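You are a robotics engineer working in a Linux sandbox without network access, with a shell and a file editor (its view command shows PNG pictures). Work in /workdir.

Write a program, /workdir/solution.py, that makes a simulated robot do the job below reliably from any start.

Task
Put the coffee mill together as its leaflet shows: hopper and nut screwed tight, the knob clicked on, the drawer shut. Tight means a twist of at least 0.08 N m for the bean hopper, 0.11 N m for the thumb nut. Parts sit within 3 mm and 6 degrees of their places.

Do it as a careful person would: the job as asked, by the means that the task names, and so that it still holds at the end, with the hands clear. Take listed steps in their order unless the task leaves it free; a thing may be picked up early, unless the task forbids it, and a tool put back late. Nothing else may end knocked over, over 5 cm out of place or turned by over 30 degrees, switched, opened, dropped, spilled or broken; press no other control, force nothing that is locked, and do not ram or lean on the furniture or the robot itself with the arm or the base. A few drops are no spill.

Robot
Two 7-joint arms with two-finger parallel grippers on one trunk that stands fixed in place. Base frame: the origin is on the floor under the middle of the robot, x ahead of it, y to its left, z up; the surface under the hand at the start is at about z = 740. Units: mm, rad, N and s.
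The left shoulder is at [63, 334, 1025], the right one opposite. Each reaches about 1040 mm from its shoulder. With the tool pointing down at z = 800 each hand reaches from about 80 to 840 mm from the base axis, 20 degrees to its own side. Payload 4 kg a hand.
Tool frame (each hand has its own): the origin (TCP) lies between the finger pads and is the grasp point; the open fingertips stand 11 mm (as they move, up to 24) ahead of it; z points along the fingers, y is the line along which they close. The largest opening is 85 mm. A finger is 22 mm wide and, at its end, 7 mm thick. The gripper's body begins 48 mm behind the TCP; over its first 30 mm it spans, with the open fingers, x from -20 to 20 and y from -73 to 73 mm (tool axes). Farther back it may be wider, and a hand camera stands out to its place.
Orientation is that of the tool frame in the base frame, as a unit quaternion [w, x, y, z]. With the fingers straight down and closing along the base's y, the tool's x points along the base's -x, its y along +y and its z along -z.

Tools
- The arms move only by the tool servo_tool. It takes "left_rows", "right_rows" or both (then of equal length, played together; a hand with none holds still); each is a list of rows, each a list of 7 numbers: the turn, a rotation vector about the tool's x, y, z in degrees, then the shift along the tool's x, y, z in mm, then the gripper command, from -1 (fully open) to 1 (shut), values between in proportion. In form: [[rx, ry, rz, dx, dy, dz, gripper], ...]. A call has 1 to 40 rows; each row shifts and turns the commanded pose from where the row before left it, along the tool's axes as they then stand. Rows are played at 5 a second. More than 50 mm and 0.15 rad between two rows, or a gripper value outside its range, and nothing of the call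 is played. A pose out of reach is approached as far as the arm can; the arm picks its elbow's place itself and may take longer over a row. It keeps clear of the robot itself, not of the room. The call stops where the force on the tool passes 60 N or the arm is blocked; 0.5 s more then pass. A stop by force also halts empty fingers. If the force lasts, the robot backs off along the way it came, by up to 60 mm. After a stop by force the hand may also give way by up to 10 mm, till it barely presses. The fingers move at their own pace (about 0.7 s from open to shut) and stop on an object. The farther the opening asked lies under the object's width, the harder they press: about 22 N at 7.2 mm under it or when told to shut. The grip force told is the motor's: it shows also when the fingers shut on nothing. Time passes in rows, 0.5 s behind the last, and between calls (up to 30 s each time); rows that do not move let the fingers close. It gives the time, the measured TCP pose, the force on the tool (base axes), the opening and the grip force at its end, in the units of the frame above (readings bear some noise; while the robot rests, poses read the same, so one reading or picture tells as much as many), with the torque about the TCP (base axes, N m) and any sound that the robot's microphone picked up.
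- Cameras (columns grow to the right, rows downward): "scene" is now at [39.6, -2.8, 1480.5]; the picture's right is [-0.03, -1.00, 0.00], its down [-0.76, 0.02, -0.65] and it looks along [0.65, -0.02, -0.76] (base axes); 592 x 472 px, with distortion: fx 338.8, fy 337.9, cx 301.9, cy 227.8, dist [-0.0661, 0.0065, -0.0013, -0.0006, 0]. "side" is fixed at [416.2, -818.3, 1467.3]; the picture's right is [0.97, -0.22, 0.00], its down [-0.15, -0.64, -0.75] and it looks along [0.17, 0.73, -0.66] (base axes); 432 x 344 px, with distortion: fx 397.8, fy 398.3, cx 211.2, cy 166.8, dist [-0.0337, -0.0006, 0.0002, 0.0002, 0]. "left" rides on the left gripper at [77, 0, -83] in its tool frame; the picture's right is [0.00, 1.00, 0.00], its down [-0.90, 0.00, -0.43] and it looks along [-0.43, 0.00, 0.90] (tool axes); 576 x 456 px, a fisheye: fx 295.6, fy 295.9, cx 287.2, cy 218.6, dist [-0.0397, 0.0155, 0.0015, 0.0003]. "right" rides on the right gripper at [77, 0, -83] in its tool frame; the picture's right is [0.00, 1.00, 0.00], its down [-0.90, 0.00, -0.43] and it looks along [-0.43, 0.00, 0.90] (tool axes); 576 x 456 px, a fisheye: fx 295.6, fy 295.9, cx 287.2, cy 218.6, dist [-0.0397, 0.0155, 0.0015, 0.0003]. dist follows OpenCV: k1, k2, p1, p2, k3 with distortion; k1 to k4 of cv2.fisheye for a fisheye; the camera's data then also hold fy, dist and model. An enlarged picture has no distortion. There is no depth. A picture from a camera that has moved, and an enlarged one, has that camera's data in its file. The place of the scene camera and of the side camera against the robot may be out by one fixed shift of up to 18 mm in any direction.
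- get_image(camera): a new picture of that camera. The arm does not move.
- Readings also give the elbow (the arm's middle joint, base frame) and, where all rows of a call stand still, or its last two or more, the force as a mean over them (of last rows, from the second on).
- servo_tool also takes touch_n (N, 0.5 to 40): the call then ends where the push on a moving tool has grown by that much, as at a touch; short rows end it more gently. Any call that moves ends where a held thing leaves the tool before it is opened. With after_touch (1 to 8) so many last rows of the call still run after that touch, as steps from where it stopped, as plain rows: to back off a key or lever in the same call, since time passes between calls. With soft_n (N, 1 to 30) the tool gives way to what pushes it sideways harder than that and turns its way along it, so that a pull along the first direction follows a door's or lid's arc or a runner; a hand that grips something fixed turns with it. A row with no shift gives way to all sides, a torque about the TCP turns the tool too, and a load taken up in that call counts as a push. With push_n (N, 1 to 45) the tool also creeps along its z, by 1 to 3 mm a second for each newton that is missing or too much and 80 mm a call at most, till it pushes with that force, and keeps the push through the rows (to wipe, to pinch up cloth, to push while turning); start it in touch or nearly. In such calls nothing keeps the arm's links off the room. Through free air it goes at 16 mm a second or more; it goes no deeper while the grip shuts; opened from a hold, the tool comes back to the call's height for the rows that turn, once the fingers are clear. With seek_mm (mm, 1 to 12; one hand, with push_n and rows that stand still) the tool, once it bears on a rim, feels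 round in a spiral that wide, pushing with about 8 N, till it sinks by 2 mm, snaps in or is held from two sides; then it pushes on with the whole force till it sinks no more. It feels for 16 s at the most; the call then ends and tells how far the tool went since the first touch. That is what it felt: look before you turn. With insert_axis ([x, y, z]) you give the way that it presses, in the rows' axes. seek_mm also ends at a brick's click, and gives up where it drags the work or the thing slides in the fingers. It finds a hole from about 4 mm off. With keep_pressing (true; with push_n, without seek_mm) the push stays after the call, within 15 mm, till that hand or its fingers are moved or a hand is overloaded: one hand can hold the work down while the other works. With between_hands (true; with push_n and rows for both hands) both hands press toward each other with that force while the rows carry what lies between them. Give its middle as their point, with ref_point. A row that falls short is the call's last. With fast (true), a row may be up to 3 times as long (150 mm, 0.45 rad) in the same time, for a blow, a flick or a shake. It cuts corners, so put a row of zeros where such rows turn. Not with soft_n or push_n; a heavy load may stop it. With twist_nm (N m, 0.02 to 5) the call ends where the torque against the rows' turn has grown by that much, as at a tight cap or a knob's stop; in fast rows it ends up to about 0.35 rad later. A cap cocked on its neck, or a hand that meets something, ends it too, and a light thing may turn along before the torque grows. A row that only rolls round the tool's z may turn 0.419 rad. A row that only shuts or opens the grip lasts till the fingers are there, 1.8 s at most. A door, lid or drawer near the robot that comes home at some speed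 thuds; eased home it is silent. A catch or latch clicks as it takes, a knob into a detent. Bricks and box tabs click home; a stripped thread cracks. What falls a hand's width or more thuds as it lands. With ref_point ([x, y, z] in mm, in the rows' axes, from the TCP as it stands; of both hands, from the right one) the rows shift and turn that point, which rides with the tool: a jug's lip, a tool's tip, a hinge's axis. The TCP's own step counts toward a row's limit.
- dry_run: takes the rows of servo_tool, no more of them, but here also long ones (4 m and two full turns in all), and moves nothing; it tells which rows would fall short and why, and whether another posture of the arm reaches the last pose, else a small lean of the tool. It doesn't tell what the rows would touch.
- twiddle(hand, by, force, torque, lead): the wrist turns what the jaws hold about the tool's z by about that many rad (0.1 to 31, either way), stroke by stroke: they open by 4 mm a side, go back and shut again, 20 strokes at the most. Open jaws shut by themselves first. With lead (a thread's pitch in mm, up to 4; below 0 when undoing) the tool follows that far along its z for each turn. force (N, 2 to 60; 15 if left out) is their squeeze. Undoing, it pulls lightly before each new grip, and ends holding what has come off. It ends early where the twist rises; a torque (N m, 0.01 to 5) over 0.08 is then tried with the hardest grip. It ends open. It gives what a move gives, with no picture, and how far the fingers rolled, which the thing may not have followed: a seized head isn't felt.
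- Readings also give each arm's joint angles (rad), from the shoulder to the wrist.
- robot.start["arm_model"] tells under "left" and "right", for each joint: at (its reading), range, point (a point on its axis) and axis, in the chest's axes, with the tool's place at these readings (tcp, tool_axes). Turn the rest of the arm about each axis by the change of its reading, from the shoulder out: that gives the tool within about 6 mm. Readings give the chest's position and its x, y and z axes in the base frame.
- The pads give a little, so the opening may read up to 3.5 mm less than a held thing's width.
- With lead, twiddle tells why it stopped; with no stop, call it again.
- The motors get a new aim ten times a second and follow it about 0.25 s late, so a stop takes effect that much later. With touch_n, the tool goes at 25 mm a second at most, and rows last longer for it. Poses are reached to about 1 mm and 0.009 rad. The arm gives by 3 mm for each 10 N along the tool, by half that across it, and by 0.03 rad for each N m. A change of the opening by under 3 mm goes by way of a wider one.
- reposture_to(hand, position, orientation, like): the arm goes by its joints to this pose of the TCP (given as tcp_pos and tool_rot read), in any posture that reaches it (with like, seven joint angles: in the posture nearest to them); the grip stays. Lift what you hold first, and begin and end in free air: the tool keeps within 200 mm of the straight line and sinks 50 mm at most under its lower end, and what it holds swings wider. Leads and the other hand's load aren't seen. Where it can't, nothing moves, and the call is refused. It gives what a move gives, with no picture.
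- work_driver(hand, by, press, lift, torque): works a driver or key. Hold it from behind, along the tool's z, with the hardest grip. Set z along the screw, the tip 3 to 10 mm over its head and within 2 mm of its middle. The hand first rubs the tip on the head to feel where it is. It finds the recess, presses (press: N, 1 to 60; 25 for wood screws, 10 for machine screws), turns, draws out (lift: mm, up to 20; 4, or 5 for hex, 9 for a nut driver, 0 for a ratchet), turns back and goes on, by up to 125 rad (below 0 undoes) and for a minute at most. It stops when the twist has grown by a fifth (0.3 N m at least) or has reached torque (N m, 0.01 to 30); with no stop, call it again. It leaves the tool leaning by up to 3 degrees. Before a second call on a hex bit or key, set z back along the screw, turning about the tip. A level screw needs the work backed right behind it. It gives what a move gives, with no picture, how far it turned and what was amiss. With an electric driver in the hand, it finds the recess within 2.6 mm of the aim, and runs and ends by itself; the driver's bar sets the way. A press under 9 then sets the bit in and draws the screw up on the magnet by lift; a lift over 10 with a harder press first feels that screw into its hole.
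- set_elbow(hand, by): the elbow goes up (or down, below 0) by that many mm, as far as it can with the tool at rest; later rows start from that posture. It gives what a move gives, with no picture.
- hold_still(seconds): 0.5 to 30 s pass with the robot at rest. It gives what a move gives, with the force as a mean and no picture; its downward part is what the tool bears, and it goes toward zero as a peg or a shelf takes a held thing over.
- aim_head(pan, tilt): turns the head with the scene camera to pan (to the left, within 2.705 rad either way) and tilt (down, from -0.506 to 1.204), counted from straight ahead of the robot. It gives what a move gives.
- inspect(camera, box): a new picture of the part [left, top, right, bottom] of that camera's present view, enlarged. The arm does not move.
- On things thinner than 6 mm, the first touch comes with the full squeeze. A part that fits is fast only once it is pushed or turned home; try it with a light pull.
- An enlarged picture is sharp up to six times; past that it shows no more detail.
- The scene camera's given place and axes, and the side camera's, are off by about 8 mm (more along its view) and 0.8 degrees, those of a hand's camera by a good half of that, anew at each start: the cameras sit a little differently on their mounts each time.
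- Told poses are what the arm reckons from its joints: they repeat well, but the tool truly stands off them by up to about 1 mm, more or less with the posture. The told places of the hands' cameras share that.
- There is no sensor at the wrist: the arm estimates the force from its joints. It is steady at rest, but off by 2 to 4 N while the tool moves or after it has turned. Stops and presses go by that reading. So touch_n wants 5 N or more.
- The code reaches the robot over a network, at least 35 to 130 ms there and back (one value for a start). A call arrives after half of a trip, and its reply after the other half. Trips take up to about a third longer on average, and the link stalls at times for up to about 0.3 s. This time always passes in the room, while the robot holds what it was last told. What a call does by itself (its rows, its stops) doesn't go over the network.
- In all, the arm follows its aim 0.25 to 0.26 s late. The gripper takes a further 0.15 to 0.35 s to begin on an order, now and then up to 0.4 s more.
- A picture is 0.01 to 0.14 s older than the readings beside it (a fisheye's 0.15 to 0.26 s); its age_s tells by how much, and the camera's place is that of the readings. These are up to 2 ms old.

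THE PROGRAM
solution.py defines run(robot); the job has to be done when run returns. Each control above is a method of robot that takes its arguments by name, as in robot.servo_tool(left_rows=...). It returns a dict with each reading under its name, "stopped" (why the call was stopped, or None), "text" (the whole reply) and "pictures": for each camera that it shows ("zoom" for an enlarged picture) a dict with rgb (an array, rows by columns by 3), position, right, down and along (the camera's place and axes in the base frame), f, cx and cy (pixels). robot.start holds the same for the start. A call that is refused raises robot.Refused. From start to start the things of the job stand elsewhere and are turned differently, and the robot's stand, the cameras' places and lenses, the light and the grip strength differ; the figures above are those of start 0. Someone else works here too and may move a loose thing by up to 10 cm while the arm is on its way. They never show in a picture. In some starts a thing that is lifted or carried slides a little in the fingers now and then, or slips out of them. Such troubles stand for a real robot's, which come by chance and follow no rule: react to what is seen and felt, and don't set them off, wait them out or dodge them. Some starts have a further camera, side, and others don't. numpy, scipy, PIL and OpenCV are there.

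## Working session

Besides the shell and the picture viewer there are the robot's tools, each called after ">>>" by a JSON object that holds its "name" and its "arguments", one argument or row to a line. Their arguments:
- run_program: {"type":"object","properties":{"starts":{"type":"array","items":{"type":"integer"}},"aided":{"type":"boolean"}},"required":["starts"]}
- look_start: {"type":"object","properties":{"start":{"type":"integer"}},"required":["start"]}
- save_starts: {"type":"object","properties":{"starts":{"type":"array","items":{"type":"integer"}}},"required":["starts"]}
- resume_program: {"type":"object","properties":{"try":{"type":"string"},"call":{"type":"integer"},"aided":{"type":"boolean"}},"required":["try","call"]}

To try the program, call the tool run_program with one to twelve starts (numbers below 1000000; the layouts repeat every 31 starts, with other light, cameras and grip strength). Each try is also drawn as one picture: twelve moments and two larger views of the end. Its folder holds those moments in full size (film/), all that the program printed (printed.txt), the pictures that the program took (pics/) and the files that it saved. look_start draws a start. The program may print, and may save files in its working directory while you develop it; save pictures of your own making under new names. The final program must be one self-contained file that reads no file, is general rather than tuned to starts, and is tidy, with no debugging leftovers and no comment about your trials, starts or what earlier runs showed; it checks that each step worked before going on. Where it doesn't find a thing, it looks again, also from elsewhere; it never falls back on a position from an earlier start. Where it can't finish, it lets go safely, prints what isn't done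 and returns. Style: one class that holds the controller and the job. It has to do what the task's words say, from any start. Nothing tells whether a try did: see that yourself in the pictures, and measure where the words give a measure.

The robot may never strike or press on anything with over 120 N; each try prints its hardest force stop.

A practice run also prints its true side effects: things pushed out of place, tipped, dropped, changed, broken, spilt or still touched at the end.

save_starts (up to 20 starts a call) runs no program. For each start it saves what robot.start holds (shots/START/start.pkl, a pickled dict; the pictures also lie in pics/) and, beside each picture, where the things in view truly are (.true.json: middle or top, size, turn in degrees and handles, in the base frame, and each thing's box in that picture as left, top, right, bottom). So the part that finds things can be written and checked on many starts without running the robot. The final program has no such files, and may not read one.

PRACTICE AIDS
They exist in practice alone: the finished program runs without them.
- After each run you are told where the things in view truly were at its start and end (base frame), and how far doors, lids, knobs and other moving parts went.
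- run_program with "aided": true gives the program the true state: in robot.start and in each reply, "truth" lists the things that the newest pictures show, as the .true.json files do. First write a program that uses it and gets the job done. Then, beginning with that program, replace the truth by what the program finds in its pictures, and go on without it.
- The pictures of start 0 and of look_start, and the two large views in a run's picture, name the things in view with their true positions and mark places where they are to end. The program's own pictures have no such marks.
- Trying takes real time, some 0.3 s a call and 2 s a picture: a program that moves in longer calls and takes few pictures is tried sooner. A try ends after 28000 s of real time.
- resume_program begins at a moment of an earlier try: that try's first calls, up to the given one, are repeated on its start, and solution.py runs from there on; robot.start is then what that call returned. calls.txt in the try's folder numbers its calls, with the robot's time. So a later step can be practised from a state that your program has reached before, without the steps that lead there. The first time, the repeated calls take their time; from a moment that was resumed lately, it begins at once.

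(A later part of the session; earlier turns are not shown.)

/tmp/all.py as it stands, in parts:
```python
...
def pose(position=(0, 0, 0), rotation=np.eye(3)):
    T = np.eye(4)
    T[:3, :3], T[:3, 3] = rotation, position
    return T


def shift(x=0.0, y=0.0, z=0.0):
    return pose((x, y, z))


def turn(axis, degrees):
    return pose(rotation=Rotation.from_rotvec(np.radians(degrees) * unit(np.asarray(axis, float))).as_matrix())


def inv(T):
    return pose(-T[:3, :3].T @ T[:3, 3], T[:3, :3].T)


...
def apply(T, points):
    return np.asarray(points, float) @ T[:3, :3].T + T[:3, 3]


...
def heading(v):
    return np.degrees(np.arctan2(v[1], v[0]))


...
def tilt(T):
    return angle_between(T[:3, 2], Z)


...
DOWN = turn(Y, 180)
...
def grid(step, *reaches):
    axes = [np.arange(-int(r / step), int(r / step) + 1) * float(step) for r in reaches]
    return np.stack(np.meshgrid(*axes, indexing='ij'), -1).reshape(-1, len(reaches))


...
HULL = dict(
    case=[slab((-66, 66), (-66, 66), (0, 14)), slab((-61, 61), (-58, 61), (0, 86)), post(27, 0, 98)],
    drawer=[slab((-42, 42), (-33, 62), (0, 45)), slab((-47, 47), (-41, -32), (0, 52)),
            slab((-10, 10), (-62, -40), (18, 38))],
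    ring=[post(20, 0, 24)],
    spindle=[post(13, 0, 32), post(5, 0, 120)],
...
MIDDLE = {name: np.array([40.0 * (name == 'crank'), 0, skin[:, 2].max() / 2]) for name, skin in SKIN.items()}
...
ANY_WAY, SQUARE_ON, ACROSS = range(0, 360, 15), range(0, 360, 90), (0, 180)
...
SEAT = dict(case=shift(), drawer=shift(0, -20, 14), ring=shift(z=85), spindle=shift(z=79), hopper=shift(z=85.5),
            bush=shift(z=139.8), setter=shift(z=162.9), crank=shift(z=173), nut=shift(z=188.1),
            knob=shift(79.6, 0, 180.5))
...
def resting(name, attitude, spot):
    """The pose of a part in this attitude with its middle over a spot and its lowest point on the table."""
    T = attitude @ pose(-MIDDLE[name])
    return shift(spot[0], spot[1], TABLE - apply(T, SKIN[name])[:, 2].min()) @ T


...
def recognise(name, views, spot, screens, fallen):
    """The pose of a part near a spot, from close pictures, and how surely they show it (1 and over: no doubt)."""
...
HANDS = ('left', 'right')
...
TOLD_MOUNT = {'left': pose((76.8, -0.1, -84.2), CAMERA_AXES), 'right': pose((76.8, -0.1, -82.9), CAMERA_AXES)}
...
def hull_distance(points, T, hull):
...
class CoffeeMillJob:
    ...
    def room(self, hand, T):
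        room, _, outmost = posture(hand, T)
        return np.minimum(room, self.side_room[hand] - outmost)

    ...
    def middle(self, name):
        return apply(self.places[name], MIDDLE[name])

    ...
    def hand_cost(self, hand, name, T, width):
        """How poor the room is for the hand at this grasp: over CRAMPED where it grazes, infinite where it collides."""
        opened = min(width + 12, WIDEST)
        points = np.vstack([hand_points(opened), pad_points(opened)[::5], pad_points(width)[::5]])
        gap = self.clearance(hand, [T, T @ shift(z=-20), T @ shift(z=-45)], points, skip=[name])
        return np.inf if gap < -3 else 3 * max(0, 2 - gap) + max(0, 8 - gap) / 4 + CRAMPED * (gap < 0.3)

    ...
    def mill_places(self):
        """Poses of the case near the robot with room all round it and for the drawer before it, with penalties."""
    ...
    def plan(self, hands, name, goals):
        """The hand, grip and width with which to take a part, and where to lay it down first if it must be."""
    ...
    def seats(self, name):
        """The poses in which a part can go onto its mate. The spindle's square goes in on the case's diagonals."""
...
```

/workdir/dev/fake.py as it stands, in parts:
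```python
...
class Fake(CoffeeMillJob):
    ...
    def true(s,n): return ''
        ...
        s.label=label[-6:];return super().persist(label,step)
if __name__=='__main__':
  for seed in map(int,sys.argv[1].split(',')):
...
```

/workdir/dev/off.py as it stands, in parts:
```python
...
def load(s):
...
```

```bash
cd /workdir; cat src/f_find.py; cat runs/025_start24/printed.txt | head -60; ls runs/025_start24 runs/025_start24/pics | head -40
```

```text
    # ------------------------------------------------------------ finding the parts

    def survey(self, scatter=0.0):
        """Wide pictures of the whole bench, from places that vary by `scatter` from one time to the next."""
        views = []
        for hand in HANDS:
            spots = [(x, SIDE[hand] * y) for x, ys in ((470, (400, 250, 85)), (720, (85, 250, 400))) for y in ys]
            views += self.overview(hand, spots + self.chance.uniform(-scatter, scatter, (len(spots), 2)))
        return views

    def find_boards(self, views):
        """Notes the two parts boards, the leaflet that stands behind the right one and the wall to the left."""
        boards = []
        self.cover_known(views)
        for _, T in scan('board', views, *BENCH, False):
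            if len(boards) < 2 and all(np.linalg.norm((T - other)[:3, 3]) > 240 for other in boards):
                boards.append(settle('board', T, views, (), (6, 4, 3, 2, 1.3), (10, 10, 0.3, 0.1, 0.1, 3))[0])
        if len(boards) < 2:
            raise RuntimeError('the parts boards were not found')
        right, left = sorted(boards, key=lambda T: T[1, 3])
        self.fixtures = [(right, RIGHT_BOARD), (left, LEFT_BOARD), (right, LEAFLET)]
        self.side_room['left'] = max(SIDE_ROOM['left'], right[1, 3] + BOARD_TO_WALL - LINK_WIDTH)

    def cover_known(self, views):
        for view in views:
            for finger in np.split(hand_points(WIDEST)[:60].reshape(5, 3, 2, 2, 3), 2, axis=2):
                cover(view, apply(view['tool'], finger.reshape(-1, 3) * [1.2, 1, 1]))
            for T, _ in self.fixtures[2:]:
                cover(view, apply(T, LEAFLET_FACE))
            for name, T in self.places.items():
                cover(view, apply(T, SKIN[name]))

    def find_parts(self, views):
        """Notes roughly where the parts are; each hides its place from the search for the next."""
        for group in SEARCH_ORDER:
            self.cover_known(views)
            options = [(merit, T, name) for name in group for merit, T in scan(name, views, *BENCH, False)]
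            for merit, T, name in sorted(options, key=lambda option: -option[0]):
                apart = [np.linalg.norm(apply(T, MIDDLE[name]) - self.middle(other)) > 24 for other in self.places]
                if name not in self.places and merit > LEAST_MERIT and all(apart):
                    self.places[name] = T
                    say('survey', name, round(merit, 2), self.middle(name), self.true(name))

    def middle(self, name):
        return apply(self.places[name], MIDDLE[name])

    def nearer_hand(self, point):
        return 'left' if point[1] > 0 else 'right'

    def forget(self, name):
        self.last_seen[name] = self.middle(name)
        del self.places[name]

    def leads(self, name):
        """Poses at which a part may be: its noted place, its seat if it was lost over that, the likeliest round
        where it was last, then anywhere."""
        if name in MATE and name in self.last_seen and name not in self.places:
            self.places[name] = self.seats(name)[0][0]
            over_seat = np.linalg.norm((self.middle(name) - self.last_seen[name])[:2]) < 50
            if not (over_seat and self.measure(self.nearer_hand(self.middle(name)), name, 40)):
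                del self.places[name]
        for _ in ALIKE:
            if name in self.places:
                yield self.places[name]
        for near in (True, False) if name in self.last_seen else (False,):
            if near:
                spot, reach = np.clip(self.last_seen[name][:2], *np.transpose([(330, 800), (-480, 480)])), (190, 190)
                round_it = np.array([(-60, -80), (-60, 80), (70, 80), (70, -80)]) + self.chance.uniform(-25, 25, (4, 2))
                views = self.overview(self.nearer_hand(spot), spot + round_it)
            else:
                (spot, reach), views = BENCH, self.survey(50)
            self.cover_known(views)
            for fallen in (False, True):
                for merit, T in scan(name, views, spot, reach, fallen)[:2]:
                    say('  lead', name, near, fallen, round(merit, 2), apply(T, MIDDLE[name]), self.true(name))
                    if merit > LEAST_MERIT:
                        yield T

    def locate(self, name):
        """Finds a loose part's exact pose; gives the hand that saw it and its pictures."""
        for T in self.leads(name):
            self.places[name] = T
            spot = self.middle(name)
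            hand = self.nearer_hand(spot)
            views = self.watch(hand, spot, RADIUS[name] + 14, 3, skip=[name])
            if spot[2] > TABLE + 75:
                T, share = self.refine(name, views)
                sureness, seen = share / SURE[name], name
            else:
                T, sureness, seen = self.identify(name, views, spot)
            say('locate', name, hand, seen, round(sureness, 2), apply(T, MIDDLE[seen]), round(heading(T[:3, 0])), round(tilt(T)), self.true(name))
            self.forget(name)
            if sureness > LEAST_SURENESS:
                if seen in self.places:
                    self.places[name] = self.places[seen]
                self.places[seen] = above_table(seen, T)
                if seen == name:
                    return hand, views
        raise RuntimeError(f'the {name} was not found')

    def identify(self, name, views, spot):
        """The pose, sureness and name of the part at a spot: this one or one that looks like it."""
        names = [other for other in ALIKE if other not in self.joined] if name in ALIKE else [name]
        options = []
        for fallen in (False, True):
            options += [(*recognise(other, views, spot, self.screens(name), fallen), other) for other in names]
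            if max(sureness for _, sureness, _ in options) > 1.25:
                break
        doubt = 0.2 if name == 'drawer' else 0.0  # a drawer looks much the same upside down
        return max(options, key=lambda option: option[1] - doubt * (tilt(option[0]) > 50))

    # ------------------------------------------------------------ measuring parts

    def screens(self, name):
        """The models and poses of the other parts that stand near enough to hide some of this one."""
        return [(MODEL[other], T) for other, T in self.places.items() if other != name
                and np.linalg.norm(self.middle(other) - self.middle(name)) < RADIUS[other] + RADIUS[name] + 40]

    def refine(self, name, views, reach=(6, 6, 3), slack=(3, 3, 3, 4, 4, 8)):
        """The pose of a part that fits these pictures best, near its noted place, and the share of its edges seen."""
        screens, spacing = self.screens(name), np.clip(RADIUS[name] / 10, 2, 6)
        T = matches(MODEL[name], [self.places[name]], views, grid(1.5, *reach), 1.2, spacing, screens)[0]
        T, share = settle(name, T, views, screens, (2, 1.3, 0.8, 0.5, 0.35), slack)
        return above_table(name, T), share

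    def move_mill(self, T):
        change = T @ inv(self.places['case'])
        self.places.update({name: trued(change @ self.places[name]) for name in self.joined})

    def fit_mill(self, views):
        """The case's pose near its noted place that fits these pictures best, and how surely they show it."""
        screens, slack = self.screens('case'), (4, 4, 0.6, 0.1, 0.1, 3)
        turns = [self.places['case'] @ turn(Z, angle) for angle in range(-30, 31, 2)]
        T = matches(MODEL['housing'], turns, views, grid(2, 14, 14, 0), 1.5, 6, screens)[0]
        T = settle('case', shift(z=TABLE - T[2, 3]) @ levelled(T), views, screens, (2, 1.3, 0.8, 0.5, 0.35), slack)[0]
        return levelled(T), settle('housing', T, views, screens, (0.5, 0.35), (0.3,) * 6)[1] / SURE['housing']

    def measure_mill(self, hand):
        """Measures the case anew with this hand's camera; the parts on it go along."""
        for wide in (False, False, True):
            if wide:
                self.find_mill(hand)
            T, sureness = self.fit_mill(self.watch(hand, apply(self.places['case'], 70 * Z), 85, 2, skip=self.joined))
            say('mill', hand, round(sureness, 2), T[:3, 3], round(heading(T[:3, 0]), 1), self.true('case'))
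            if sureness > LEAST_SURENESS:
                return self.move_mill(T)
        raise RuntimeError('the mill was not found')

    def mill_stands(self, hand):
        """Whether a picture from where the hand is shows the case as it was measured; if so, the two are averaged."""
        before = self.places['case']
        T, sureness = self.fit_mill([self.look_at(hand, apply(before, 70 * Z), 85)])
        change = (T - before)[:3, 3] * [1, 1, 0]
        say('  mill stands', round(sureness, 2), change, round(angle_between(T[:3, 0], before[:3, 0]), 1))
        if sureness < LEAST_SURENESS or np.linalg.norm(change) > 3 or angle_between(T[:3, 0], before[:3, 0]) > 2:
            return False
        self.places['case'] = pose(change / 2) @ before
        return True

    def find_mill(self, hand):
        """Looks for the mill round where it was, as after someone has shifted it."""
        before = self.places['case']
        views = self.overview(hand, before[:2, 3] + np.array([(0, -90), (70, 0), (0, 90)]))
        for _, T in scan('case', views, before[:2, 3], (130, 130), False)[:1]:
            turns = [T @ turn(Z, angle) for angle in SQUARE_ON]
            self.move_mill(levelled(min(turns, key=lambda P: angle_between(P[:3, 0], before[:3, 0]))))

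    def measure(self, hand, name, above=0):
        """Measures a part on the mill, which may stand this far above its noted place; false if it is not there."""
        focus, radius = (100 * Z, 30) if name == 'spindle' else (MIDDLE[name], RADIUS[name] + 8)
        elevations = (50, 65) if name in ('ring', 'crank') else (25, 35, 50)
        views = self.watch(hand, apply(self.places[name], focus + above / 4 * Z), radius + above / 3, 2,
                           skip=self.joined + [name], nearest=150, elevations=elevations)
        before, options = self.places[name], []
        for height in {0, above / 2}:
            self.places[name] = shift(z=height) @ before
            if name in SPINS:
                self.places[name] = self.refine(name, views, (3, 3, height + 3), (2, 2, 2, 0.7, 0.7, 0.1))[0]
                self.places[name] = spun(name, self.places[name], views, self.screens(name))
            options.append(self.refine(name, views, (3, 3, 0 if name in SPINS else height + 3), (2, 2, 2, 1, 1, 6)))
        self.places[name] = before
        T, share = max(options, key=lambda option: option[1])
        say('  measure', name, hand, round(share, 2), (inv(self.places['case']) @ T)[:3, 3], round(heading(T[:3, 0]), 1), round(tilt(T), 1), self.true(name))
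        if share > LEAST_SURENESS * SURE[name]:
            self.places[name] = T
        return share > LEAST_SURENESS * SURE[name]
fit the drawer: the drawer cannot be put in place as it is held
fit the knob: no grip was found for the knob
fit the knob: no grip was found for the knob
fit the knob: no grip was found for the knob
fit the knob: no grip was found for the knob
fit the knob: no grip was found for the knob
fit the knob: no grip was found for the knob
fit the knob: no grip was found for the knob
fit the knob: no grip was found for the knob
Not done: fit the knob; set the crank as the leaflet shows it; check that the drawer is shut
runs/025_start24:
calls.txt
film
film.png
pics
printed.txt
solution.py

runs/025_start24/pics:
000_left.json
000_left.png
000_right.json
000_right.png
000_scene.json
000_scene.png
000_side.json
000_side.png
018_zoom.json
018_zoom.png
019_zoom.json
019_zoom.png
022_zoom.json
022_zoom.png
023_zoom.json
023_zoom.png
027_zoom.json
027_zoom.png
030_zoom.json
030_zoom.png
035_zoom.json
035_zoom.png
036_zoom.json
036_zoom.png
039_zoom.json
039_zoom.png
040_zoom.json
040_zoom.png
044_zoom.json
044_zoom.png
047_zoom.json
```

```bash
cd /workdir; cat /tmp/v2.py; tail -40 runs/025_start24/calls.txt | cut -c1-200; cat dev/off.py; python3 -c "
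import pickle
L=pickle.load(open('dev/layouts.pkl','rb'))
print(L[24][0]['knob'], L[24][1][0][0], L[24][2])
for k in sorted(L): 
    t=L[k][0]
    print(k,[(n,round(v['tilt']),[round(c) for c in v['centre']]) for n,v in t.items() if v.get('tilt',0)>30 and n!='spindle'])
"
```

```text
exec(open('dev/off.py').read())
run,lo,hi=sys.argv[1],int(sys.argv[2]),int(sys.argv[3])
ims=[]
for f in sorted(glob.glob(f'runs/{run}/pics/*_zoom.json')):
    n=int(os.path.basename(f)[:3])
    if lo<=n<=hi:
        d=json.load(open(f)); print(n,d['position'],d['along'])
        im=cv2.imread(f[:-4]+'png')[...,::-1].copy(); im=(255*(im/255.)**.7).astype(np.uint8); cv2.putText(im,f'{n}',(5,40),0,1.2,(255,255,0),3); ims.append(im)
sheet(ims,6,280)
641 1598.8 s inspect
642 1603.1 s servo_tool
643 1603.2 s inspect
644 1607.6 s servo_tool
645 1607.7 s inspect
646 1614.2 s servo_tool
647 1614.3 s inspect
648 1623.8 s servo_tool
649 1626.0 s servo_tool
650 1626.0 s inspect
651 1631.7 s servo_tool
652 1631.8 s inspect
653 1634.3 s servo_tool
654 1634.4 s inspect
655 1639.6 s servo_tool
656 1639.7 s inspect
657 1643.8 s servo_tool
658 1643.9 s inspect
659 1648.3 s servo_tool
660 1648.4 s inspect
661 1655.6 s servo_tool
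662 1659.6 s servo_tool
663 1659.7 s inspect
664 1670.3 s servo_tool
665 1672.5 s servo_tool
666 1672.6 s inspect
667 1678.3 s servo_tool
668 1678.4 s inspect
669 1680.9 s servo_tool
670 1681.0 s inspect
671 1686.2 s servo_tool
672 1686.3 s inspect
673 1690.3 s servo_tool
674 1690.4 s inspect
675 1694.8 s servo_tool
676 1694.9 s inspect
677 1702.0 s servo_tool
678 1706.0 s servo_tool
679 1706.1 s inspect
680 1716.6 s servo_tool
import sys,pickle,glob,json,time,os
open('/tmp/all.py','w').write(''.join(open(f).read() for f in sorted(glob.glob('/workdir/src/[a-z]_*.py'))));exec(compile(open('/tmp/all.py').read(),'/tmp/all.py','exec'))
np.set_printoptions(precision=2,suppress=True,linewidth=170)
LONG = {'mill case': 'case', 'grounds drawer': 'drawer', 'burr ring': 'ring', 'burr spindle': 'spindle', 'bean hopper': 'hopper',
        'bearing bush': 'bush', 'grind setter': 'setter', 'crank': 'crank', 'thumb nut': 'nut', 'crank knob': 'knob'}
def true_pose(t):
    return pose(t['centre']) @ turn(Z, t['yaw']) @ turn(X, t['tilt'] if t['tilt'] > 60 else 0) @ pose(-MIDDLE[LONG[t['name']]])
def unpack(v): return dict(v,rgb=cv2.imdecode(v['png'],1),cache={},screens=[(fingers(85),v['tool'])])
def load(s):
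    D=pickle.load(open(sorted(glob.glob(f'/workdir/runs/0[01][019]_start{s}/log.pkl'))[-1],'rb'))
    V={}
    for e in D['log']: V.setdefault(e['tag'],[]).append(dict(unpack(e['v']),h=e['h']))
    for h in HANDS:
        n=np.median([warmth(v)[20:440:12,::12] for v in V['survey'] if v['h']==h])
        for v in sum(V.values(),[]):
            if v['h']==h: v['neutral']=n
    for v in V['survey']: v['screens']=[]
    return V,{LONG.get(t['name'],'board%d'%t['centre'][1]):t for t in D['truth'] if 'leaf' not in t['name']}
def overlay(view,items,gamma=.7,spacing=1.0):
    im=(255*(view['rgb']/255.)**gamma).astype(np.uint8).copy()
    for m,T in items:
        p,uv,n=outline(m,T,view,spacing)
        for u in uv: cv2.circle(im,tuple(np.round(u*16).astype(int)),14,(0,255,0),-1,cv2.LINE_AA,4)
    return im
def sheet(ims,cols=3,size=None,out='/tmp/m.png'):
    if size: ims=[cv2.resize(i,(size,int(size*i.shape[0]/i.shape[1])),interpolation=cv2.INTER_AREA) for i in ims]
    h=max(i.shape[0] for i in ims);w=max(i.shape[1] for i in ims)
    W=np.zeros((h*((len(ims)+cols-1)//cols),w*min(cols,len(ims)),3),np.uint8)
    for k,i in enumerate(ims): W[h*(k//cols):h*(k//cols)+i.shape[0],w*(k%cols):w*(k%cols)+i.shape[1]]=i
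    cv2.imwrite(out,W[...,::-1])
def say(*a): print(*a)
def job(T=None):
    j=CoffeeMillJob.__new__(CoffeeMillJob);j.places={n:true_pose(t) for n,t in (T or {}).items() if n in MODEL};j.fixtures=[];j.joined=[];j.held={h:None for h in HANDS};j.mount=dict(TOLD_MOUNT);return j
def gfit(build,x0,sig,reaches=(3,2,1.3,.8,.5,.35,.3),spacing=1.5,verbose=False):
    """general fit: build(x)-> list of (model,T,view); x dict or array"""
    x=np.array(x0,float);x0=x.copy();sig=np.array(sig,float)
    for reach in reaches:
        base=build(x);S=[]
        for m,T,v in base:
            eye=apply(inv(T),v['eye'][:3,3]);p,t=edges(m,eye,spacing);idx=np.flatnonzero(unhidden(m,p,eye))
            pw=apply(T,p[idx]);uv=pixels(v,pw);ok=(uv>4).all(1)&(uv<np.array(v['rgb'].shape[1::-1])-5).all(1)
            for o,pl in v['screens']: ok&=unhidden(o,apply(inv(pl),pw),apply(inv(pl),v['eye'][:3,3]))
            idx=idx[ok];pw=pw[ok];uv=uv[ok];al=unit(pixels(v,pw+.1*t[idx]@T[:3,:3].T)-uv);n=np.c_[-al[:,1],al[:,0]]
            off,pl,sc=edge_offsets(v,pw,uv,n,reach);S.append((idx,uv,n,off,pl,sc,len(p)))
        J=[]
        for i in range(len(x)):
            col=None
            for eps in(1e-4,-1e-4):
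                y=x.copy();y[i]+=eps;c=[]
                for (m,T,v),(idx,uv,n,off,pl,sc,N) in zip(build(y),S):
                    p,t=edges(m,apply(inv(T),v['eye'][:3,3]),spacing)
                    if len(p)!=N: c=None;break
                    c.append(((pixels(v,apply(T,p[idx]))-uv)*n).sum(1)/sc/eps)
                if c is not None: col=np.concatenate(c);break
            J.append(col)
        J=np.array(J).T;off=np.concatenate([s[3] for s in S]);pl=np.concatenate([s[4] for s in S]);miss=off
        for _ in range(8):
            w=pl/(1+(miss/(.6*reach))**2)**2/reach**2*.3
            H=J.T*w@J+np.diag(sig**-2.);st=np.linalg.solve(H,J.T*w@off-(x-x0)/sig**2);miss=off-J@st
        x=x+st
        share=np.mean(pl*np.exp(-.5*(miss/(.7*reach))**2))
        if verbose: print(reach,round(share,3),x)
    return x,np.sqrt(np.diag(np.linalg.inv(H))),share
def rect(view,T,us,vs,res=8,gamma=.6,gridmm=5):
    "picture mapped on the xy plane of T"
    u=np.arange(us[0],us[1],1/res);v=np.arange(vs[1],vs[0],-1/res);P=np.dstack([*np.meshgrid(u,v),np.zeros((len(v),len(u)))])
    im=cv2.remap(view['rgb'],pixels(view,apply(T,P)).astype(np.float32),None,1);im=(255*(im/255.)**gamma).astype(np.uint8).copy()
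    for a in range(int(np.ceil(us[0]/gridmm))*gridmm,int(us[1]),gridmm):
        for b in range(int(np.ceil(vs[0]/gridmm))*gridmm,int(vs[1]),gridmm):
            p=(int((a-us[0])*res),int((vs[1]-b)*res));cv2.circle(im,p,1,(255,0,0) if a and b else (0,255,255),-1)
        if a%(2*gridmm)==0: cv2.putText(im,str(a),(int((a-us[0])*res)-6,im.shape[0]-4),0,.35,(255,255,0))
    for b in range(int(np.ceil(vs[0]/gridmm/2))*gridmm*2,int(vs[1]),2*gridmm): cv2.putText(im,str(b),(0,int((vs[1]-b)*res)+4),0,.35,(255,255,0))
    return im
def sideplane(view,T):
    e=apply(inv(T),view['eye'][:3,3]);return T@turn(Z,heading(e)+90)@turn(X,90)
def film(run):
    out=[];f=open(f'/workdir/runs/{run}/views.pkl','rb')
    for _ in range(5000):
        try: out.append(pickle.load(f))
        except Exception: break
    return out
def opened(v):
    sc=[(fingers(v['opening']),v['tool'])]+([(MODEL[v['held'][0]],v['tool']@v['held'][1])] if v['held'] else [])
    return dict(v,rgb=cv2.imdecode(v['png'],1),cache={},screens=sc)
{'name': 'crank knob', 'centre': [744.0, -379.0, 755.0], 'size': [32.0, 32.0, 40.0], 'yaw': -161.0, 'tilt': 81, 'foot_top_z': [730.0, 780.0], 'box': [53, 286, 72, 304]} [[ 1.74524064e-02  9.99847695e-01  0.00000000e+00  6.35000000e+02]
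 [-9.99847695e-01  1.74524064e-02  0.00000000e+00 -2.36000000e+02]
 [ 0.00000000e+00  0.00000000e+00  1.00000000e+00  7.40000000e+02]
 [ 0.00000000e+00  0.00000000e+00  0.00000000e+00  1.00000000e+00]] {'left': np.float64(519.0), 'right': 650.0}
0 []
1 []
2 []
3 []
4 []
5 []
6 []
7 [('knob', 139, [655, -383, 761])]
8 [('nut', 90, [497, -423, 753])]
9 [('crank', 90, [466, -172, 752])]
10 []
11 []
12 []
13 []
14 [('bush', 180, [478, -251, 752])]
15 []
16 [('nut', 31, [635, -288, 755])]
17 []
18 []
19 []
20 []
21 []
22 []
23 []
24 [('knob', 81, [744, -379, 755])]
25 []
26 []
27 []
28 []
29 []
```

View /workdir/runs/025_start24/film.png

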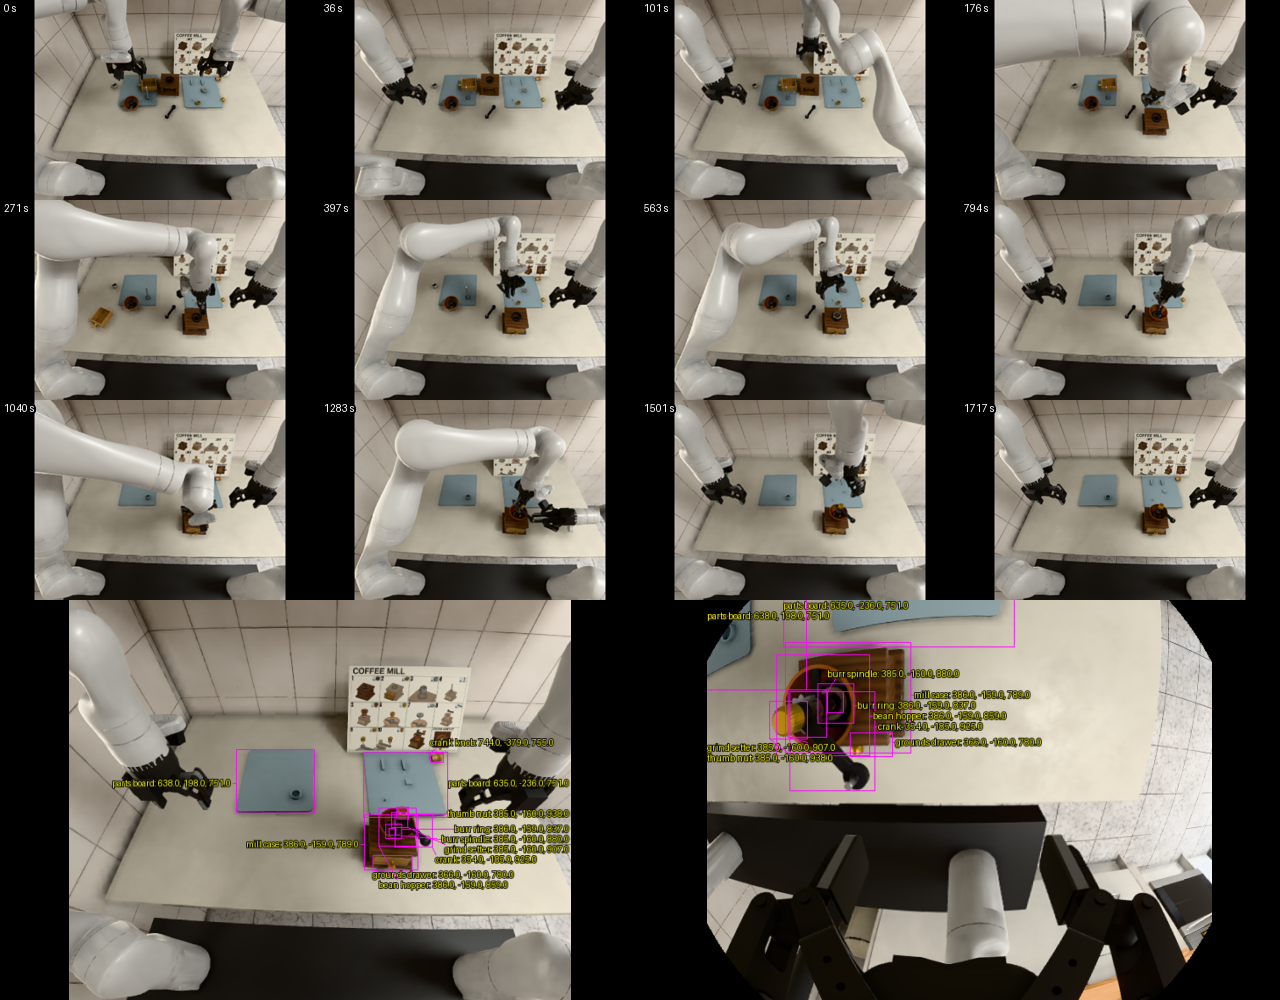

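```bash
cd /workdir; export OMP_NUM_THREADS=1 OPENBLAS_NUM_THREADS=1; python3 /tmp/v2.py 025_start24 658 680; cat runs/025_start24/pics/679_zoom.json; echo; python3 - <<'E'
import json,glob,numpy as np
for s in sorted(glob.glob('shots/*'))[:40]:
    f=glob.glob(s+'/pics/*scene*.true.json')+glob.glob(s+'/*scene*.true.json')
    if not f: continue
    d=json.load(open(f[0]))
    d=d if isinstance(d,list) else d.get('things',d)
    lf=[t for t in d if 'leaf' in t['name']]; b=[t for t in d if 'board' in t['name']]
    b=sorted(b,key=lambda t:t['centre'][1])
    if lf and b: print(s,lf[0]['centre'],lf[0]['size'],lf[0].get('yaw'),lf[0].get('tilt'),lf[0].get('foot_top_z'),b[0]['centre'],b[0]['yaw'])
E
```

```text
658 [424.3, -134.4, 1043.9] [-0.3452, -0.1953, -0.918]
660 [294.6, -323.5, 1030.2] [0.3892, 0.6567, -0.6461]
662 [391.7, -213.0, 1187.2] [0.0026, 0.4022, -0.9155]
665 [324.1, -57.1, 1165.1] [0.3141, -0.5355, -0.784]
667 [716.4, -392.4, 934.6] [0.0812, 0.0426, -0.9958]
669 [614.3, -305.7, 931.1] [0.6099, -0.3581, -0.7069]
672 [615.4, -457.2, 930.7] [0.614, 0.349, -0.7081]
675 [425.3, -134.5, 1043.3] [-0.3484, -0.2027, -0.9151]
677 [296.0, -323.9, 1028.4] [0.3839, 0.6658, -0.6399]
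679 [391.4, -210.7, 1187.6] [0.0029, 0.3971, -0.9178]
{"position": [391.4, -210.7, 1187.6], "right": [-1.0, -0.0035, -0.0047], "down": [-0.005, 0.9178, 0.3971], "along": [0.0029, 0.3971, -0.9178], "f": 617.9, "cx": 288.5, "cy": 454.4, "age_s": 0.214}
shots/12 [875.0, -370.0, 873.0] [420.0, 193.0, 265.0] -90.0 0 [740.0, 1005.0] [639.0, -345.0, 751.0] -90.0
shots/17 [875.0, -120.0, 873.0] [420.0, 193.0, 265.0] -90.0 0 [740.0, 1005.0] [639.0, -95.0, 751.0] -90.0
shots/24 [872.0, -255.0, 873.0] [420.0, 193.0, 265.0] -89.0 0 [740.0, 1005.0] [635.0, -236.0, 751.0] -89.0
shots/8 [861.0, -333.0, 873.0] [420.0, 193.0, 265.0] -95.0 0 [740.0, 1005.0] [627.0, -288.0, 751.0] -95.0
```

View /tmp/m.png

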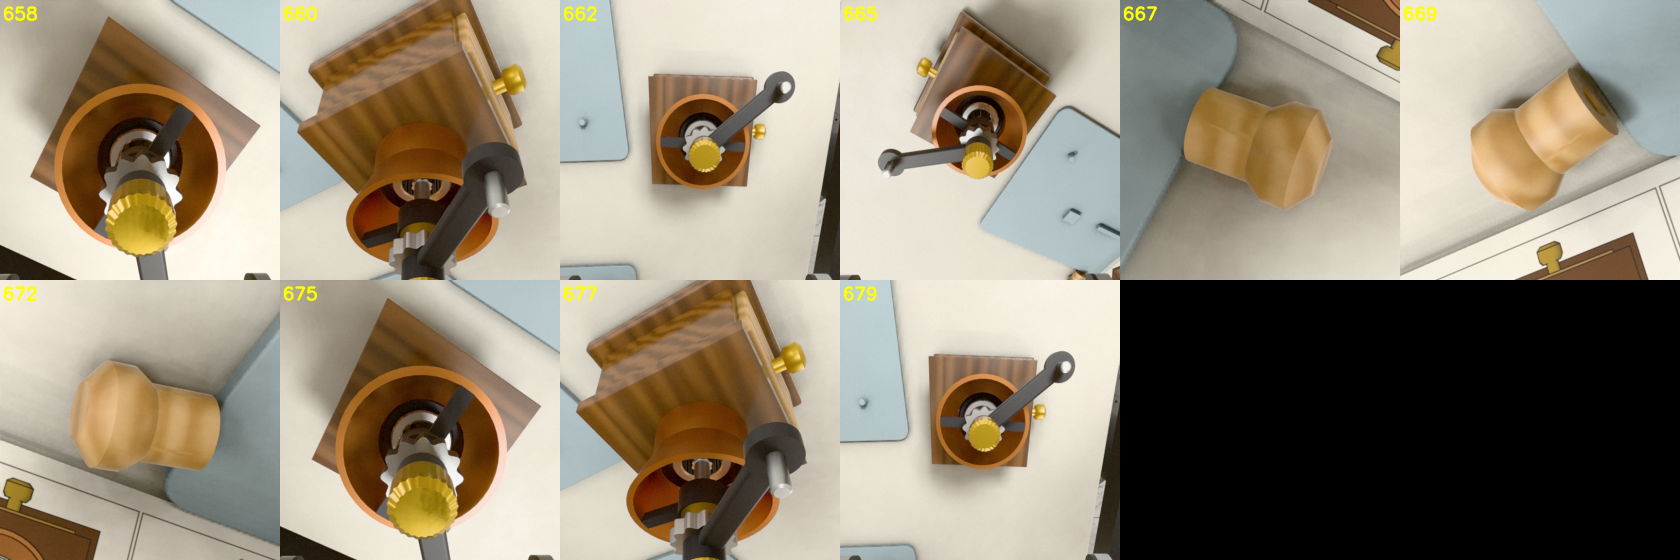

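```bash
cd /workdir; export OMP_NUM_THREADS=1 OPENBLAS_NUM_THREADS=1; cat > /tmp/k24.py <<'E'
src=open('dev/fake.py').read(); 
exec(open('/workdir/dev/off.py').read())
V=[]
for n in (667,669,672):
    d=json.load(open(f'runs/025_start24/pics/{n}_zoom.json')); rgb=cv2.imread(f'runs/025_start24/pics/{n}_zoom.png')[...,::-1].copy()
    axes=Rotation.from_matrix(np.c_[d['right'],d['down'],d['along']]).as_matrix(); eye=pose(d['position'],axes)
    V.append(dict(rgb=rgb,f=d['f'],centre=np.array([d['cx'],d['cy']]),cache={},tool=eye@inv(TOLD_MOUNT['right']),eye=eye,screens=[],neutral=0.05))
T,s=recognise('knob',V,np.array([744,-379,755.]),[],True); print(T,s,apply(T,MIDDLE['knob']),tilt(T))
np.save('/tmp/k24.npy',T)
E
python3 /tmp/k24.py
cat > /tmp/mp.py <<'E'
src=open('dev/fake.py').read(); exec(src[:src.index("if __name__")])
for k in sorted(L):
    J=Fake(k); o=J.mill_places()
    if not o: print(k,'none'); continue
    T,p=o[0]
    foot = np.vstack([grid(11, 66, 66, 0) + z * Z for z in (5, 45)])
    near=sorted((round(hull_distance(apply(T,foot),P,HULL[n])),n) for n,P in J.places.items() if n!='case')[:2]
    F=np.array([T@shift(0,-168,78)@turn(Z,f)@DOWN for f in ACROSS])
    print(k,T[:2,3],round(heading(T[:3,0])+90),'pen',round(p,1),near,'room',[round(J.room(h,F).max()) for h in HANDS],'drawer',J.middle('drawer')[:2].round(),'case',J.middle('case')[:2].round(),len(o))
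E
python3 /tmp/mp.py
```

```text
[[  -0.     -1.      0.01  742.88]
 [   0.32   -0.01   -0.95 -364.29]
 [   0.95    0.      0.32  749.88]
 [   0.      0.      0.      1.  ]] 0.6312998895056283 [ 743.16 -383.22  756.32] 71.22254831534205
0 [400.  60.] 0 pen 7.1 [(51, 'bush'), (65, 'drawer')] room [22, 54] drawer [491. 247.] case [672. -70.] 12
1 [380.   0.] 0 pen 3.3 [(69, 'crank'), (77, 'knob')] room [34, 34] drawer [631. 394.] case [648.  -3.] 12
2 [420.   0.] 0 pen 0.8 [(58, 'nut'), (153, 'ring')] room [40, 40] drawer [747. 253.] case [734.  69.] 12
3 [400.  60.] 0 pen 4.1 [(68, 'crank'), (73, 'nut')] room [22, 54] drawer [764. 183.] case [704.  -5.] 12
4 [ 420. -100.] 0 pen 4.0 [(76, 'bush'), (112, 'nut')] room [68, 16] drawer [803. 127.] case [646. -69.] 12
5 [400.   0.] 0 pen 2.3 [(58, 'ring'), (83, 'nut')] room [37, 37] drawer [720.  59.] case [ 675. -121.] 12
6 [420.   0.] 0 pen 0.0 [(98, 'spindle'), (140, 'nut')] room [40, 40] drawer [699. 121.] case [513. -56.] 12
7 [420.   0.] 0 pen 0.0 [(105, 'bush'), (133, 'nut')] room [40, 40] drawer [682. 292.] case [703.  44.] 12
8 [380. 160.] 0 pen 9.9 [(59, 'ring'), (65, 'drawer')] room [-40, 40] drawer [462. -30.] case [659. -70.] 12
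9 [360. -20.] 0 pen 20.9 [(15, 'bush'), (27, 'hopper')] room [22, 22] drawer [764. 165.] case [618.  -9.] 12
10 [380.   0.] 0 pen 4.0 [(58, 'ring'), (163, 'drawer')] room [34, 34] drawer [487. 287.] case [664.  47.] 12
11 [420.   0.] 0 pen 0.0 [(137, 'spindle'), (153, 'drawer')] room [40, 40] drawer [658. 203.] case [555.  26.] 12
12 [420. -20.] 0 pen 0.8 [(70, 'ring'), (92, 'spindle')] room [45, 35] drawer [714.  43.] case [ 638. -129.] 12
13 [420.  60.] 0 pen 2.4 [(73, 'knob'), (125, 'bush')] room [25, 56] drawer [808. 378.] case [496. 134.] 12
14 [420.   0.] 0 pen 0.0 [(169, 'crank'), (172, 'bush')] room [40, 40] drawer [741. 213.] case [534.  27.] 12
15 [420. 100.] 0 pen 4.0 [(68, 'drawer'), (82, 'ring')] room [16, 68] drawer [515. -80.] case [ 684. -107.] 12
16 [420. -40.] 0 pen 1.6 [(66, 'crank'), (89, 'bush')] room [51, 30] drawer [728. 241.] case [709.  76.] 12
17 [400.  60.] 0 pen 4.1 [(72, 'nut'), (134, 'ring')] room [22, 54] drawer [618. 540.] case [530. 136.] 12
18 [400.   0.] 0 pen 1.7 [(62, 'nut'), (65, 'ring')] room [37, 37] drawer [691. 159.] case [713. -18.] 12
19 [360.  40.] 25 pen 9.7 [(60, 'crank'), (65, 'bush')] room [38, 25] drawer [699. 281.] case [652.  81.] 12
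20 [420.   0.] 0 pen 0.0 [(67, 'crank'), (76, 'nut')] room [40, 40] drawer [825.  70.] case [ 707. -138.] 12
21 [420. -40.] 0 pen 9.2 [(37, 'bush'), (38, 'hopper')] room [51, 30] drawer [757. 178.] case [663.  21.] 12
22 [ 420. -120.] 0 pen 6.1 [(56, 'ring'), (60, 'crank')] room [75, 11] drawer [631. 184.] case [ 654. -136.] 12
23 [360.   0.] 0 pen 11.4 [(41, 'drawer'), (60, 'knob')] room [22, 22] drawer [530.  29.] case [711. -31.] 12
24 [ 380. -180.] 0 pen 10.5 [(62, 'bush'), (73, 'crank')] room [20, -53] drawer [657. 136.] case [653. -17.] 12
25 [380.   0.] 0 pen 3.3 [(72, 'ring'), (135, 'bush')] room [34, 34] drawer [748. 154.] case [705. -21.] 12
26 [420.   0.] 0 pen 0.0 [(81, 'nut'), (84, 'spindle')] room [40, 40] drawer [697. 239.] case [ 658. -114.] 12
27 [360.   0.] 0 pen 5.0 [(61, 'ring'), (63, 'crank')] room [22, 22] drawer [690. 192.] case [643.  -5.] 12
28 [420. 100.] 0 pen 4.0 [(64, 'nut'), (65, 'spindle')] room [16, 68] drawer [705. 171.] case [634. -12.] 12
29 [360. -60.] -25 pen 26.0 [(14, 'nut'), (26, 'hopper')] room [31, 37] drawer [749.  88.] case [642. -75.] 4
```

```bash
cd /workdir; export OMP_NUM_THREADS=1 OPENBLAS_NUM_THREADS=1; cat /tmp/r29.py; cat > /tmp/k24b.py <<'E'
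src=open('dev/fake.py').read(); exec(src[:src.index("if __name__")])
K=np.load('/tmp/k24.npy')
def setup(T):
    J=Fake(24);J.label='x'
    J.places={n:shift(386,-159,740)@turn(Z,-90)@(turn(Z,45) if n in('crank',) else np.eye(4))@S for n,S in SEAT.items() if n!='knob'}
    J.joined=list(J.places);J.places['knob']=T;return J
for tl,yaw,x in ((81,0,744),(81,-19,744),(81,19,744),(81,-19,752),(81,0,755),(81,180,750),(81,-90,750),(81,90,750)):
    R=turn(Z,yaw)@turn(X,tl); T=resting('knob',R,(x,-385)); T=T@turn(Z,heading(T[2,:3]))
    J=setup(T);t=time.time()
    try:
        p,rests=J.plan(['right','left'],'knob',J.seats('knob')); G=T@p[1]
        print(yaw,x,p[0],p[2],len(rests),'tool z',G[:3,2],'y',G[:3,1],'cost',round(J.hand_cost(p[0],'knob',G,p[2]),1),round(time.time()-t,1))
    except RuntimeError as e: print(yaw,x,e)
E
python3 /tmp/k24b.py; python3 /tmp/r29.py 2>&1 | tail -30
```

```text
src=open('dev/fake.py').read(); exec(src[:src.index("if __name__")])
class F(Fake):
    def mill_places(s): return [(shift(363,-60,740)@turn(Z,-115),0)]
    def route(s,hand,goal,step=40.):
        P=super().route(hand,goal,step)
        if 'nut' in s.label:
            fine=[T for a,b in zip([s.tcp(hand)]+P,P) for T in glide(hand,a,b,10)]
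            g=np.array([s.clearances(hand,[T],s.body(hand),at_once=True) for T in fine]); r=s.room(hand,np.array(fine))
            print(' route',where(),hand,s.tcp(hand)[:3,3],'->',goal[:3,3],'z',goal[:3,2],'top',round(max(T[2,3] for T in P)),'gap',g.min().round(),'other',g[:,1].min().round(),'room',r.min().round(),'roll',posture(hand,np.array([fine[0],fine[-1]]))[1])
        return P
LOG.clear();J=F(29);J.run();print([l for l in LOG if l.startswith('plan') or 'fork' in l],J.low)
0 744 no grip was found for the knob
-19 744 right 32.0 0 tool z [ 0.38  0.7  -0.61] y [ 0.93 -0.28  0.26] cost 5.7 0.1
19 744 right 24.0 60 tool z [ 0.42 -0.52 -0.75] y [0.9  0.35 0.26] cost 2.0 3.3
-19 752 no grip was found for the knob
0 755 no grip was found for the knob
180 750 no grip was found for the knob
-90 750 right 32.0 0 tool z [ 0.78  0.   -0.63] y [-0.  1.  0.] cost 6.1 0.0
90 750 right 32.0 64 tool z [ 0.4   0.25 -0.88] y [-0.04  0.97  0.26] cost 4.5 2.1
 route /locate/watch right [ 443.42 -136.86  835.05] -> [473.19 -54.39 919.35] z [-0.17 -0.29 -0.94] top 919 gap 27.0 other 154.0 room 80.0 roll [-37.02  20.38]
 route /locate/watch right [473.19 -54.39 919.35] -> [ 386.81 -203.61  919.35] z [ 0.17  0.29 -0.94] top 980 gap 36.0 other 153.0 room 42.0 roll [  20.51 -105.34]
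 route /measure_mill/watch right [ 386.81 -203.61  919.35] -> [362.9  -28.13 958.19] z [-0.   -0.04 -1.  ] top 980 gap 36.0 other 172.0 room 25.0 roll [-106.75 -137.06]
 route /measure_mill/watch right [362.9  -28.13 958.19] -> [339.84 -19.68 954.27] z [ 0.23 -0.4  -0.89] top 980 gap 38.0 other 76.0 room 26.0 roll [-137.01   46.85]
 route /measure/watch right [339.84 -19.68 954.27] -> [364.94 -63.17 981.45] z [ 0.17 -0.29 -0.94] top 981 gap 44.0 other 86.0 room 106.0 roll [48.5  58.29]
 route /measure/watch right [364.94 -63.17 981.45] -> [359.83 -61.94 981.45] z [-0.29 -0.17 -0.94] top 981 gap 41.0 other 136.0 room 79.0 roll [53.61 -8.74]
 route /fetch/pick right [359.83 -61.94 981.45] -> [ 430.   -129.    810.53] z [-0.  0. -1.] top 1020 gap -4.0 other 176.0 room 48.0 roll [ -8.82 -64.51]
 route /put_on/bring_over right [ 430.   -129.    795.53] -> [363.   -60.   981.53] z [-0. -0. -1.] top 1020 gap -3.0 other 186.0 room 46.0 roll [-64.51  -6.7 ]
 route /measure/watch right [ 363.    -60.   1004.83] -> [ 356.46  -63.89 1024.55] z [-0.35 -0.2  -0.91] top 1025 gap 34.0 other 169.0 room 44.0 roll [-6.8  -8.89]
 route /measure/watch right [ 356.46  -63.89 1024.55] -> [ 366.89  -66.54 1024.55] z [ 0.2  -0.35 -0.91] top 1025 gap 63.0 other 129.0 room 48.0 roll [-3.21 57.62]
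 route /measure_mill/watch right [ 366.89  -66.54 1024.55] -> [379.02 -87.55 958.19] z [-0.02  0.04 -1.  ] top 1008 gap 33.0 other 140.0 room 107.0 roll [59.9 86.2]
 route /measure_mill/watch right [379.02 -87.55 958.19] -> [ 386.16 -100.32  954.27] z [-0.23  0.4  -0.89] top 1020 gap 32.0 other 192.0 room 118.0 roll [ 86.12 -59.46]
 route /find_crank/watch right [ 386.16 -100.32  954.27] -> [ 350.62  -38.75 1102.56] z [ 0.02 -0.04 -1.  ] top 1103 gap 37.0 other 184.0 room 82.0 roll [ -62.17 -107.04]
 route /find_crank/watch right [ 350.62  -38.75 1102.56] -> [ 363.1   -34.7  1102.47] z [-0.   -0.22 -0.98] top 1103 gap 99.0 other 114.0 room 49.0 roll [-100.07   40.33]
 route /measure_mill/watch right [ 363.1   -34.7  1102.47] -> [ 330. -300. 1040.] z [-0.  0. -1.] top 1098 gap 99.0 other 121.0 room 52.0 roll [38.49 -6.34]
 route /measure_mill/watch left [ 330.  300. 1040.] -> [330.63 -60.1  957.37] z [ 0.04 -0.   -1.  ] top 1034 gap 24.0 other 76.0 room 126.0 roll [ -8.23 -57.32]
 route /measure_mill/watch left [330.63 -60.1  957.37] -> [323.52 -37.09 953.81] z [ 0.4  -0.23 -0.88] top 1020 gap 34.0 other 54.0 room 27.0 roll [-57.27 118.59]
 route /measure/watch left [323.52 -37.09 953.81] -> [ 366.64  -61.99 1007.13] z [ 0.29 -0.17 -0.94] top 1007 gap 34.0 other 82.0 room 8.0 roll [123.88 146.03]
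 route /measure/watch left [ 366.64  -61.99 1007.13] -> [ 361.01  -63.64 1007.13] z [-0.17 -0.29 -0.94] top 1007 gap 38.0 other 59.0 room 20.0 roll [139.94 -92.96]
 route /screw/steady_crank left [ 361.01  -63.64 1007.13] -> [ 330.  300. 1040.] z [-0.  0. -1.] top 1040 gap 48.0 other 113.0 room 118.0 roll [-91.14  -6.34]
 route /screw/steady_crank right [ 330. -300. 1040.] -> [ 406.76 -180.22  960.9 ] z [-0.3   0.81 -0.5 ] top 1034 gap 55.0 other 373.0 room 88.0 roll [ -6.69 -31.75]
 route /add/screw left [ 330.  300. 1040.] -> [ 363.    -60.   1015.83] z [-0.  0. -1.] top 1038 gap 40.0 other 40.0 room 114.0 roll [ -9.07 -87.16]
 route /add/screw left [ 363.    -60.   1042.65] -> [ 330.  300. 1040.] z [-0.  0. -1.] top 1042 gap 68.0 other 68.0 room 102.0 roll [-85.71  -6.34]
 route /measure_mill/watch right [ 408.24 -184.29  963.4 ] -> [ 330. -300. 1040.] z [-0.  0. -1.] top 1040 gap 37.0 other 381.0 room 89.0 roll [-30.51  -6.34]
 route /measure_mill/watch left [ 330.  300. 1040.] -> [441.63 -60.1  989.81] z [-0.45  0.   -0.89] top 1035 gap 50.0 other 81.0 room 15.0 roll [ -8.   -39.32]
 route /measure_mill/watch left [441.63 -60.1  989.81] -> [289.25 -17.54 939.08] z [ 0.29 -0.17 -0.94] top 989 gap 32.0 other 78.0 room 28.0 roll [-36.73 -50.23]
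 route /measure/watch left [289.25 -17.54 939.08] -> [ 359.36  -58.01 1000.93] z [-0.29  0.17 -0.94] top 1001 gap 40.0 other 56.0 room 44.0 roll [-42.73 -18.53]
 route /measure/watch left [ 359.36  -58.01 1000.93] -> [ 361.01  -63.64 1000.93] z [-0.17 -0.29 -0.94] top 1001 gap 49.0 other 63.0 room 52.0 roll [-24.71 -92.56]
The coffee mill is put together.
['plan case right direct 18', 'plan drawer left staged 88', 'plan drawer left direct 121', 'plan ring left direct 192', 'plan spindle left direct 245', 'plan hopper left direct 301', 'plan bush right direct 413', 'plan setter right direct 473', 'plan crank right direct 531', 'plan nut right direct 590', '  fork right 30.0', 'plan knob right direct 741'] []
```

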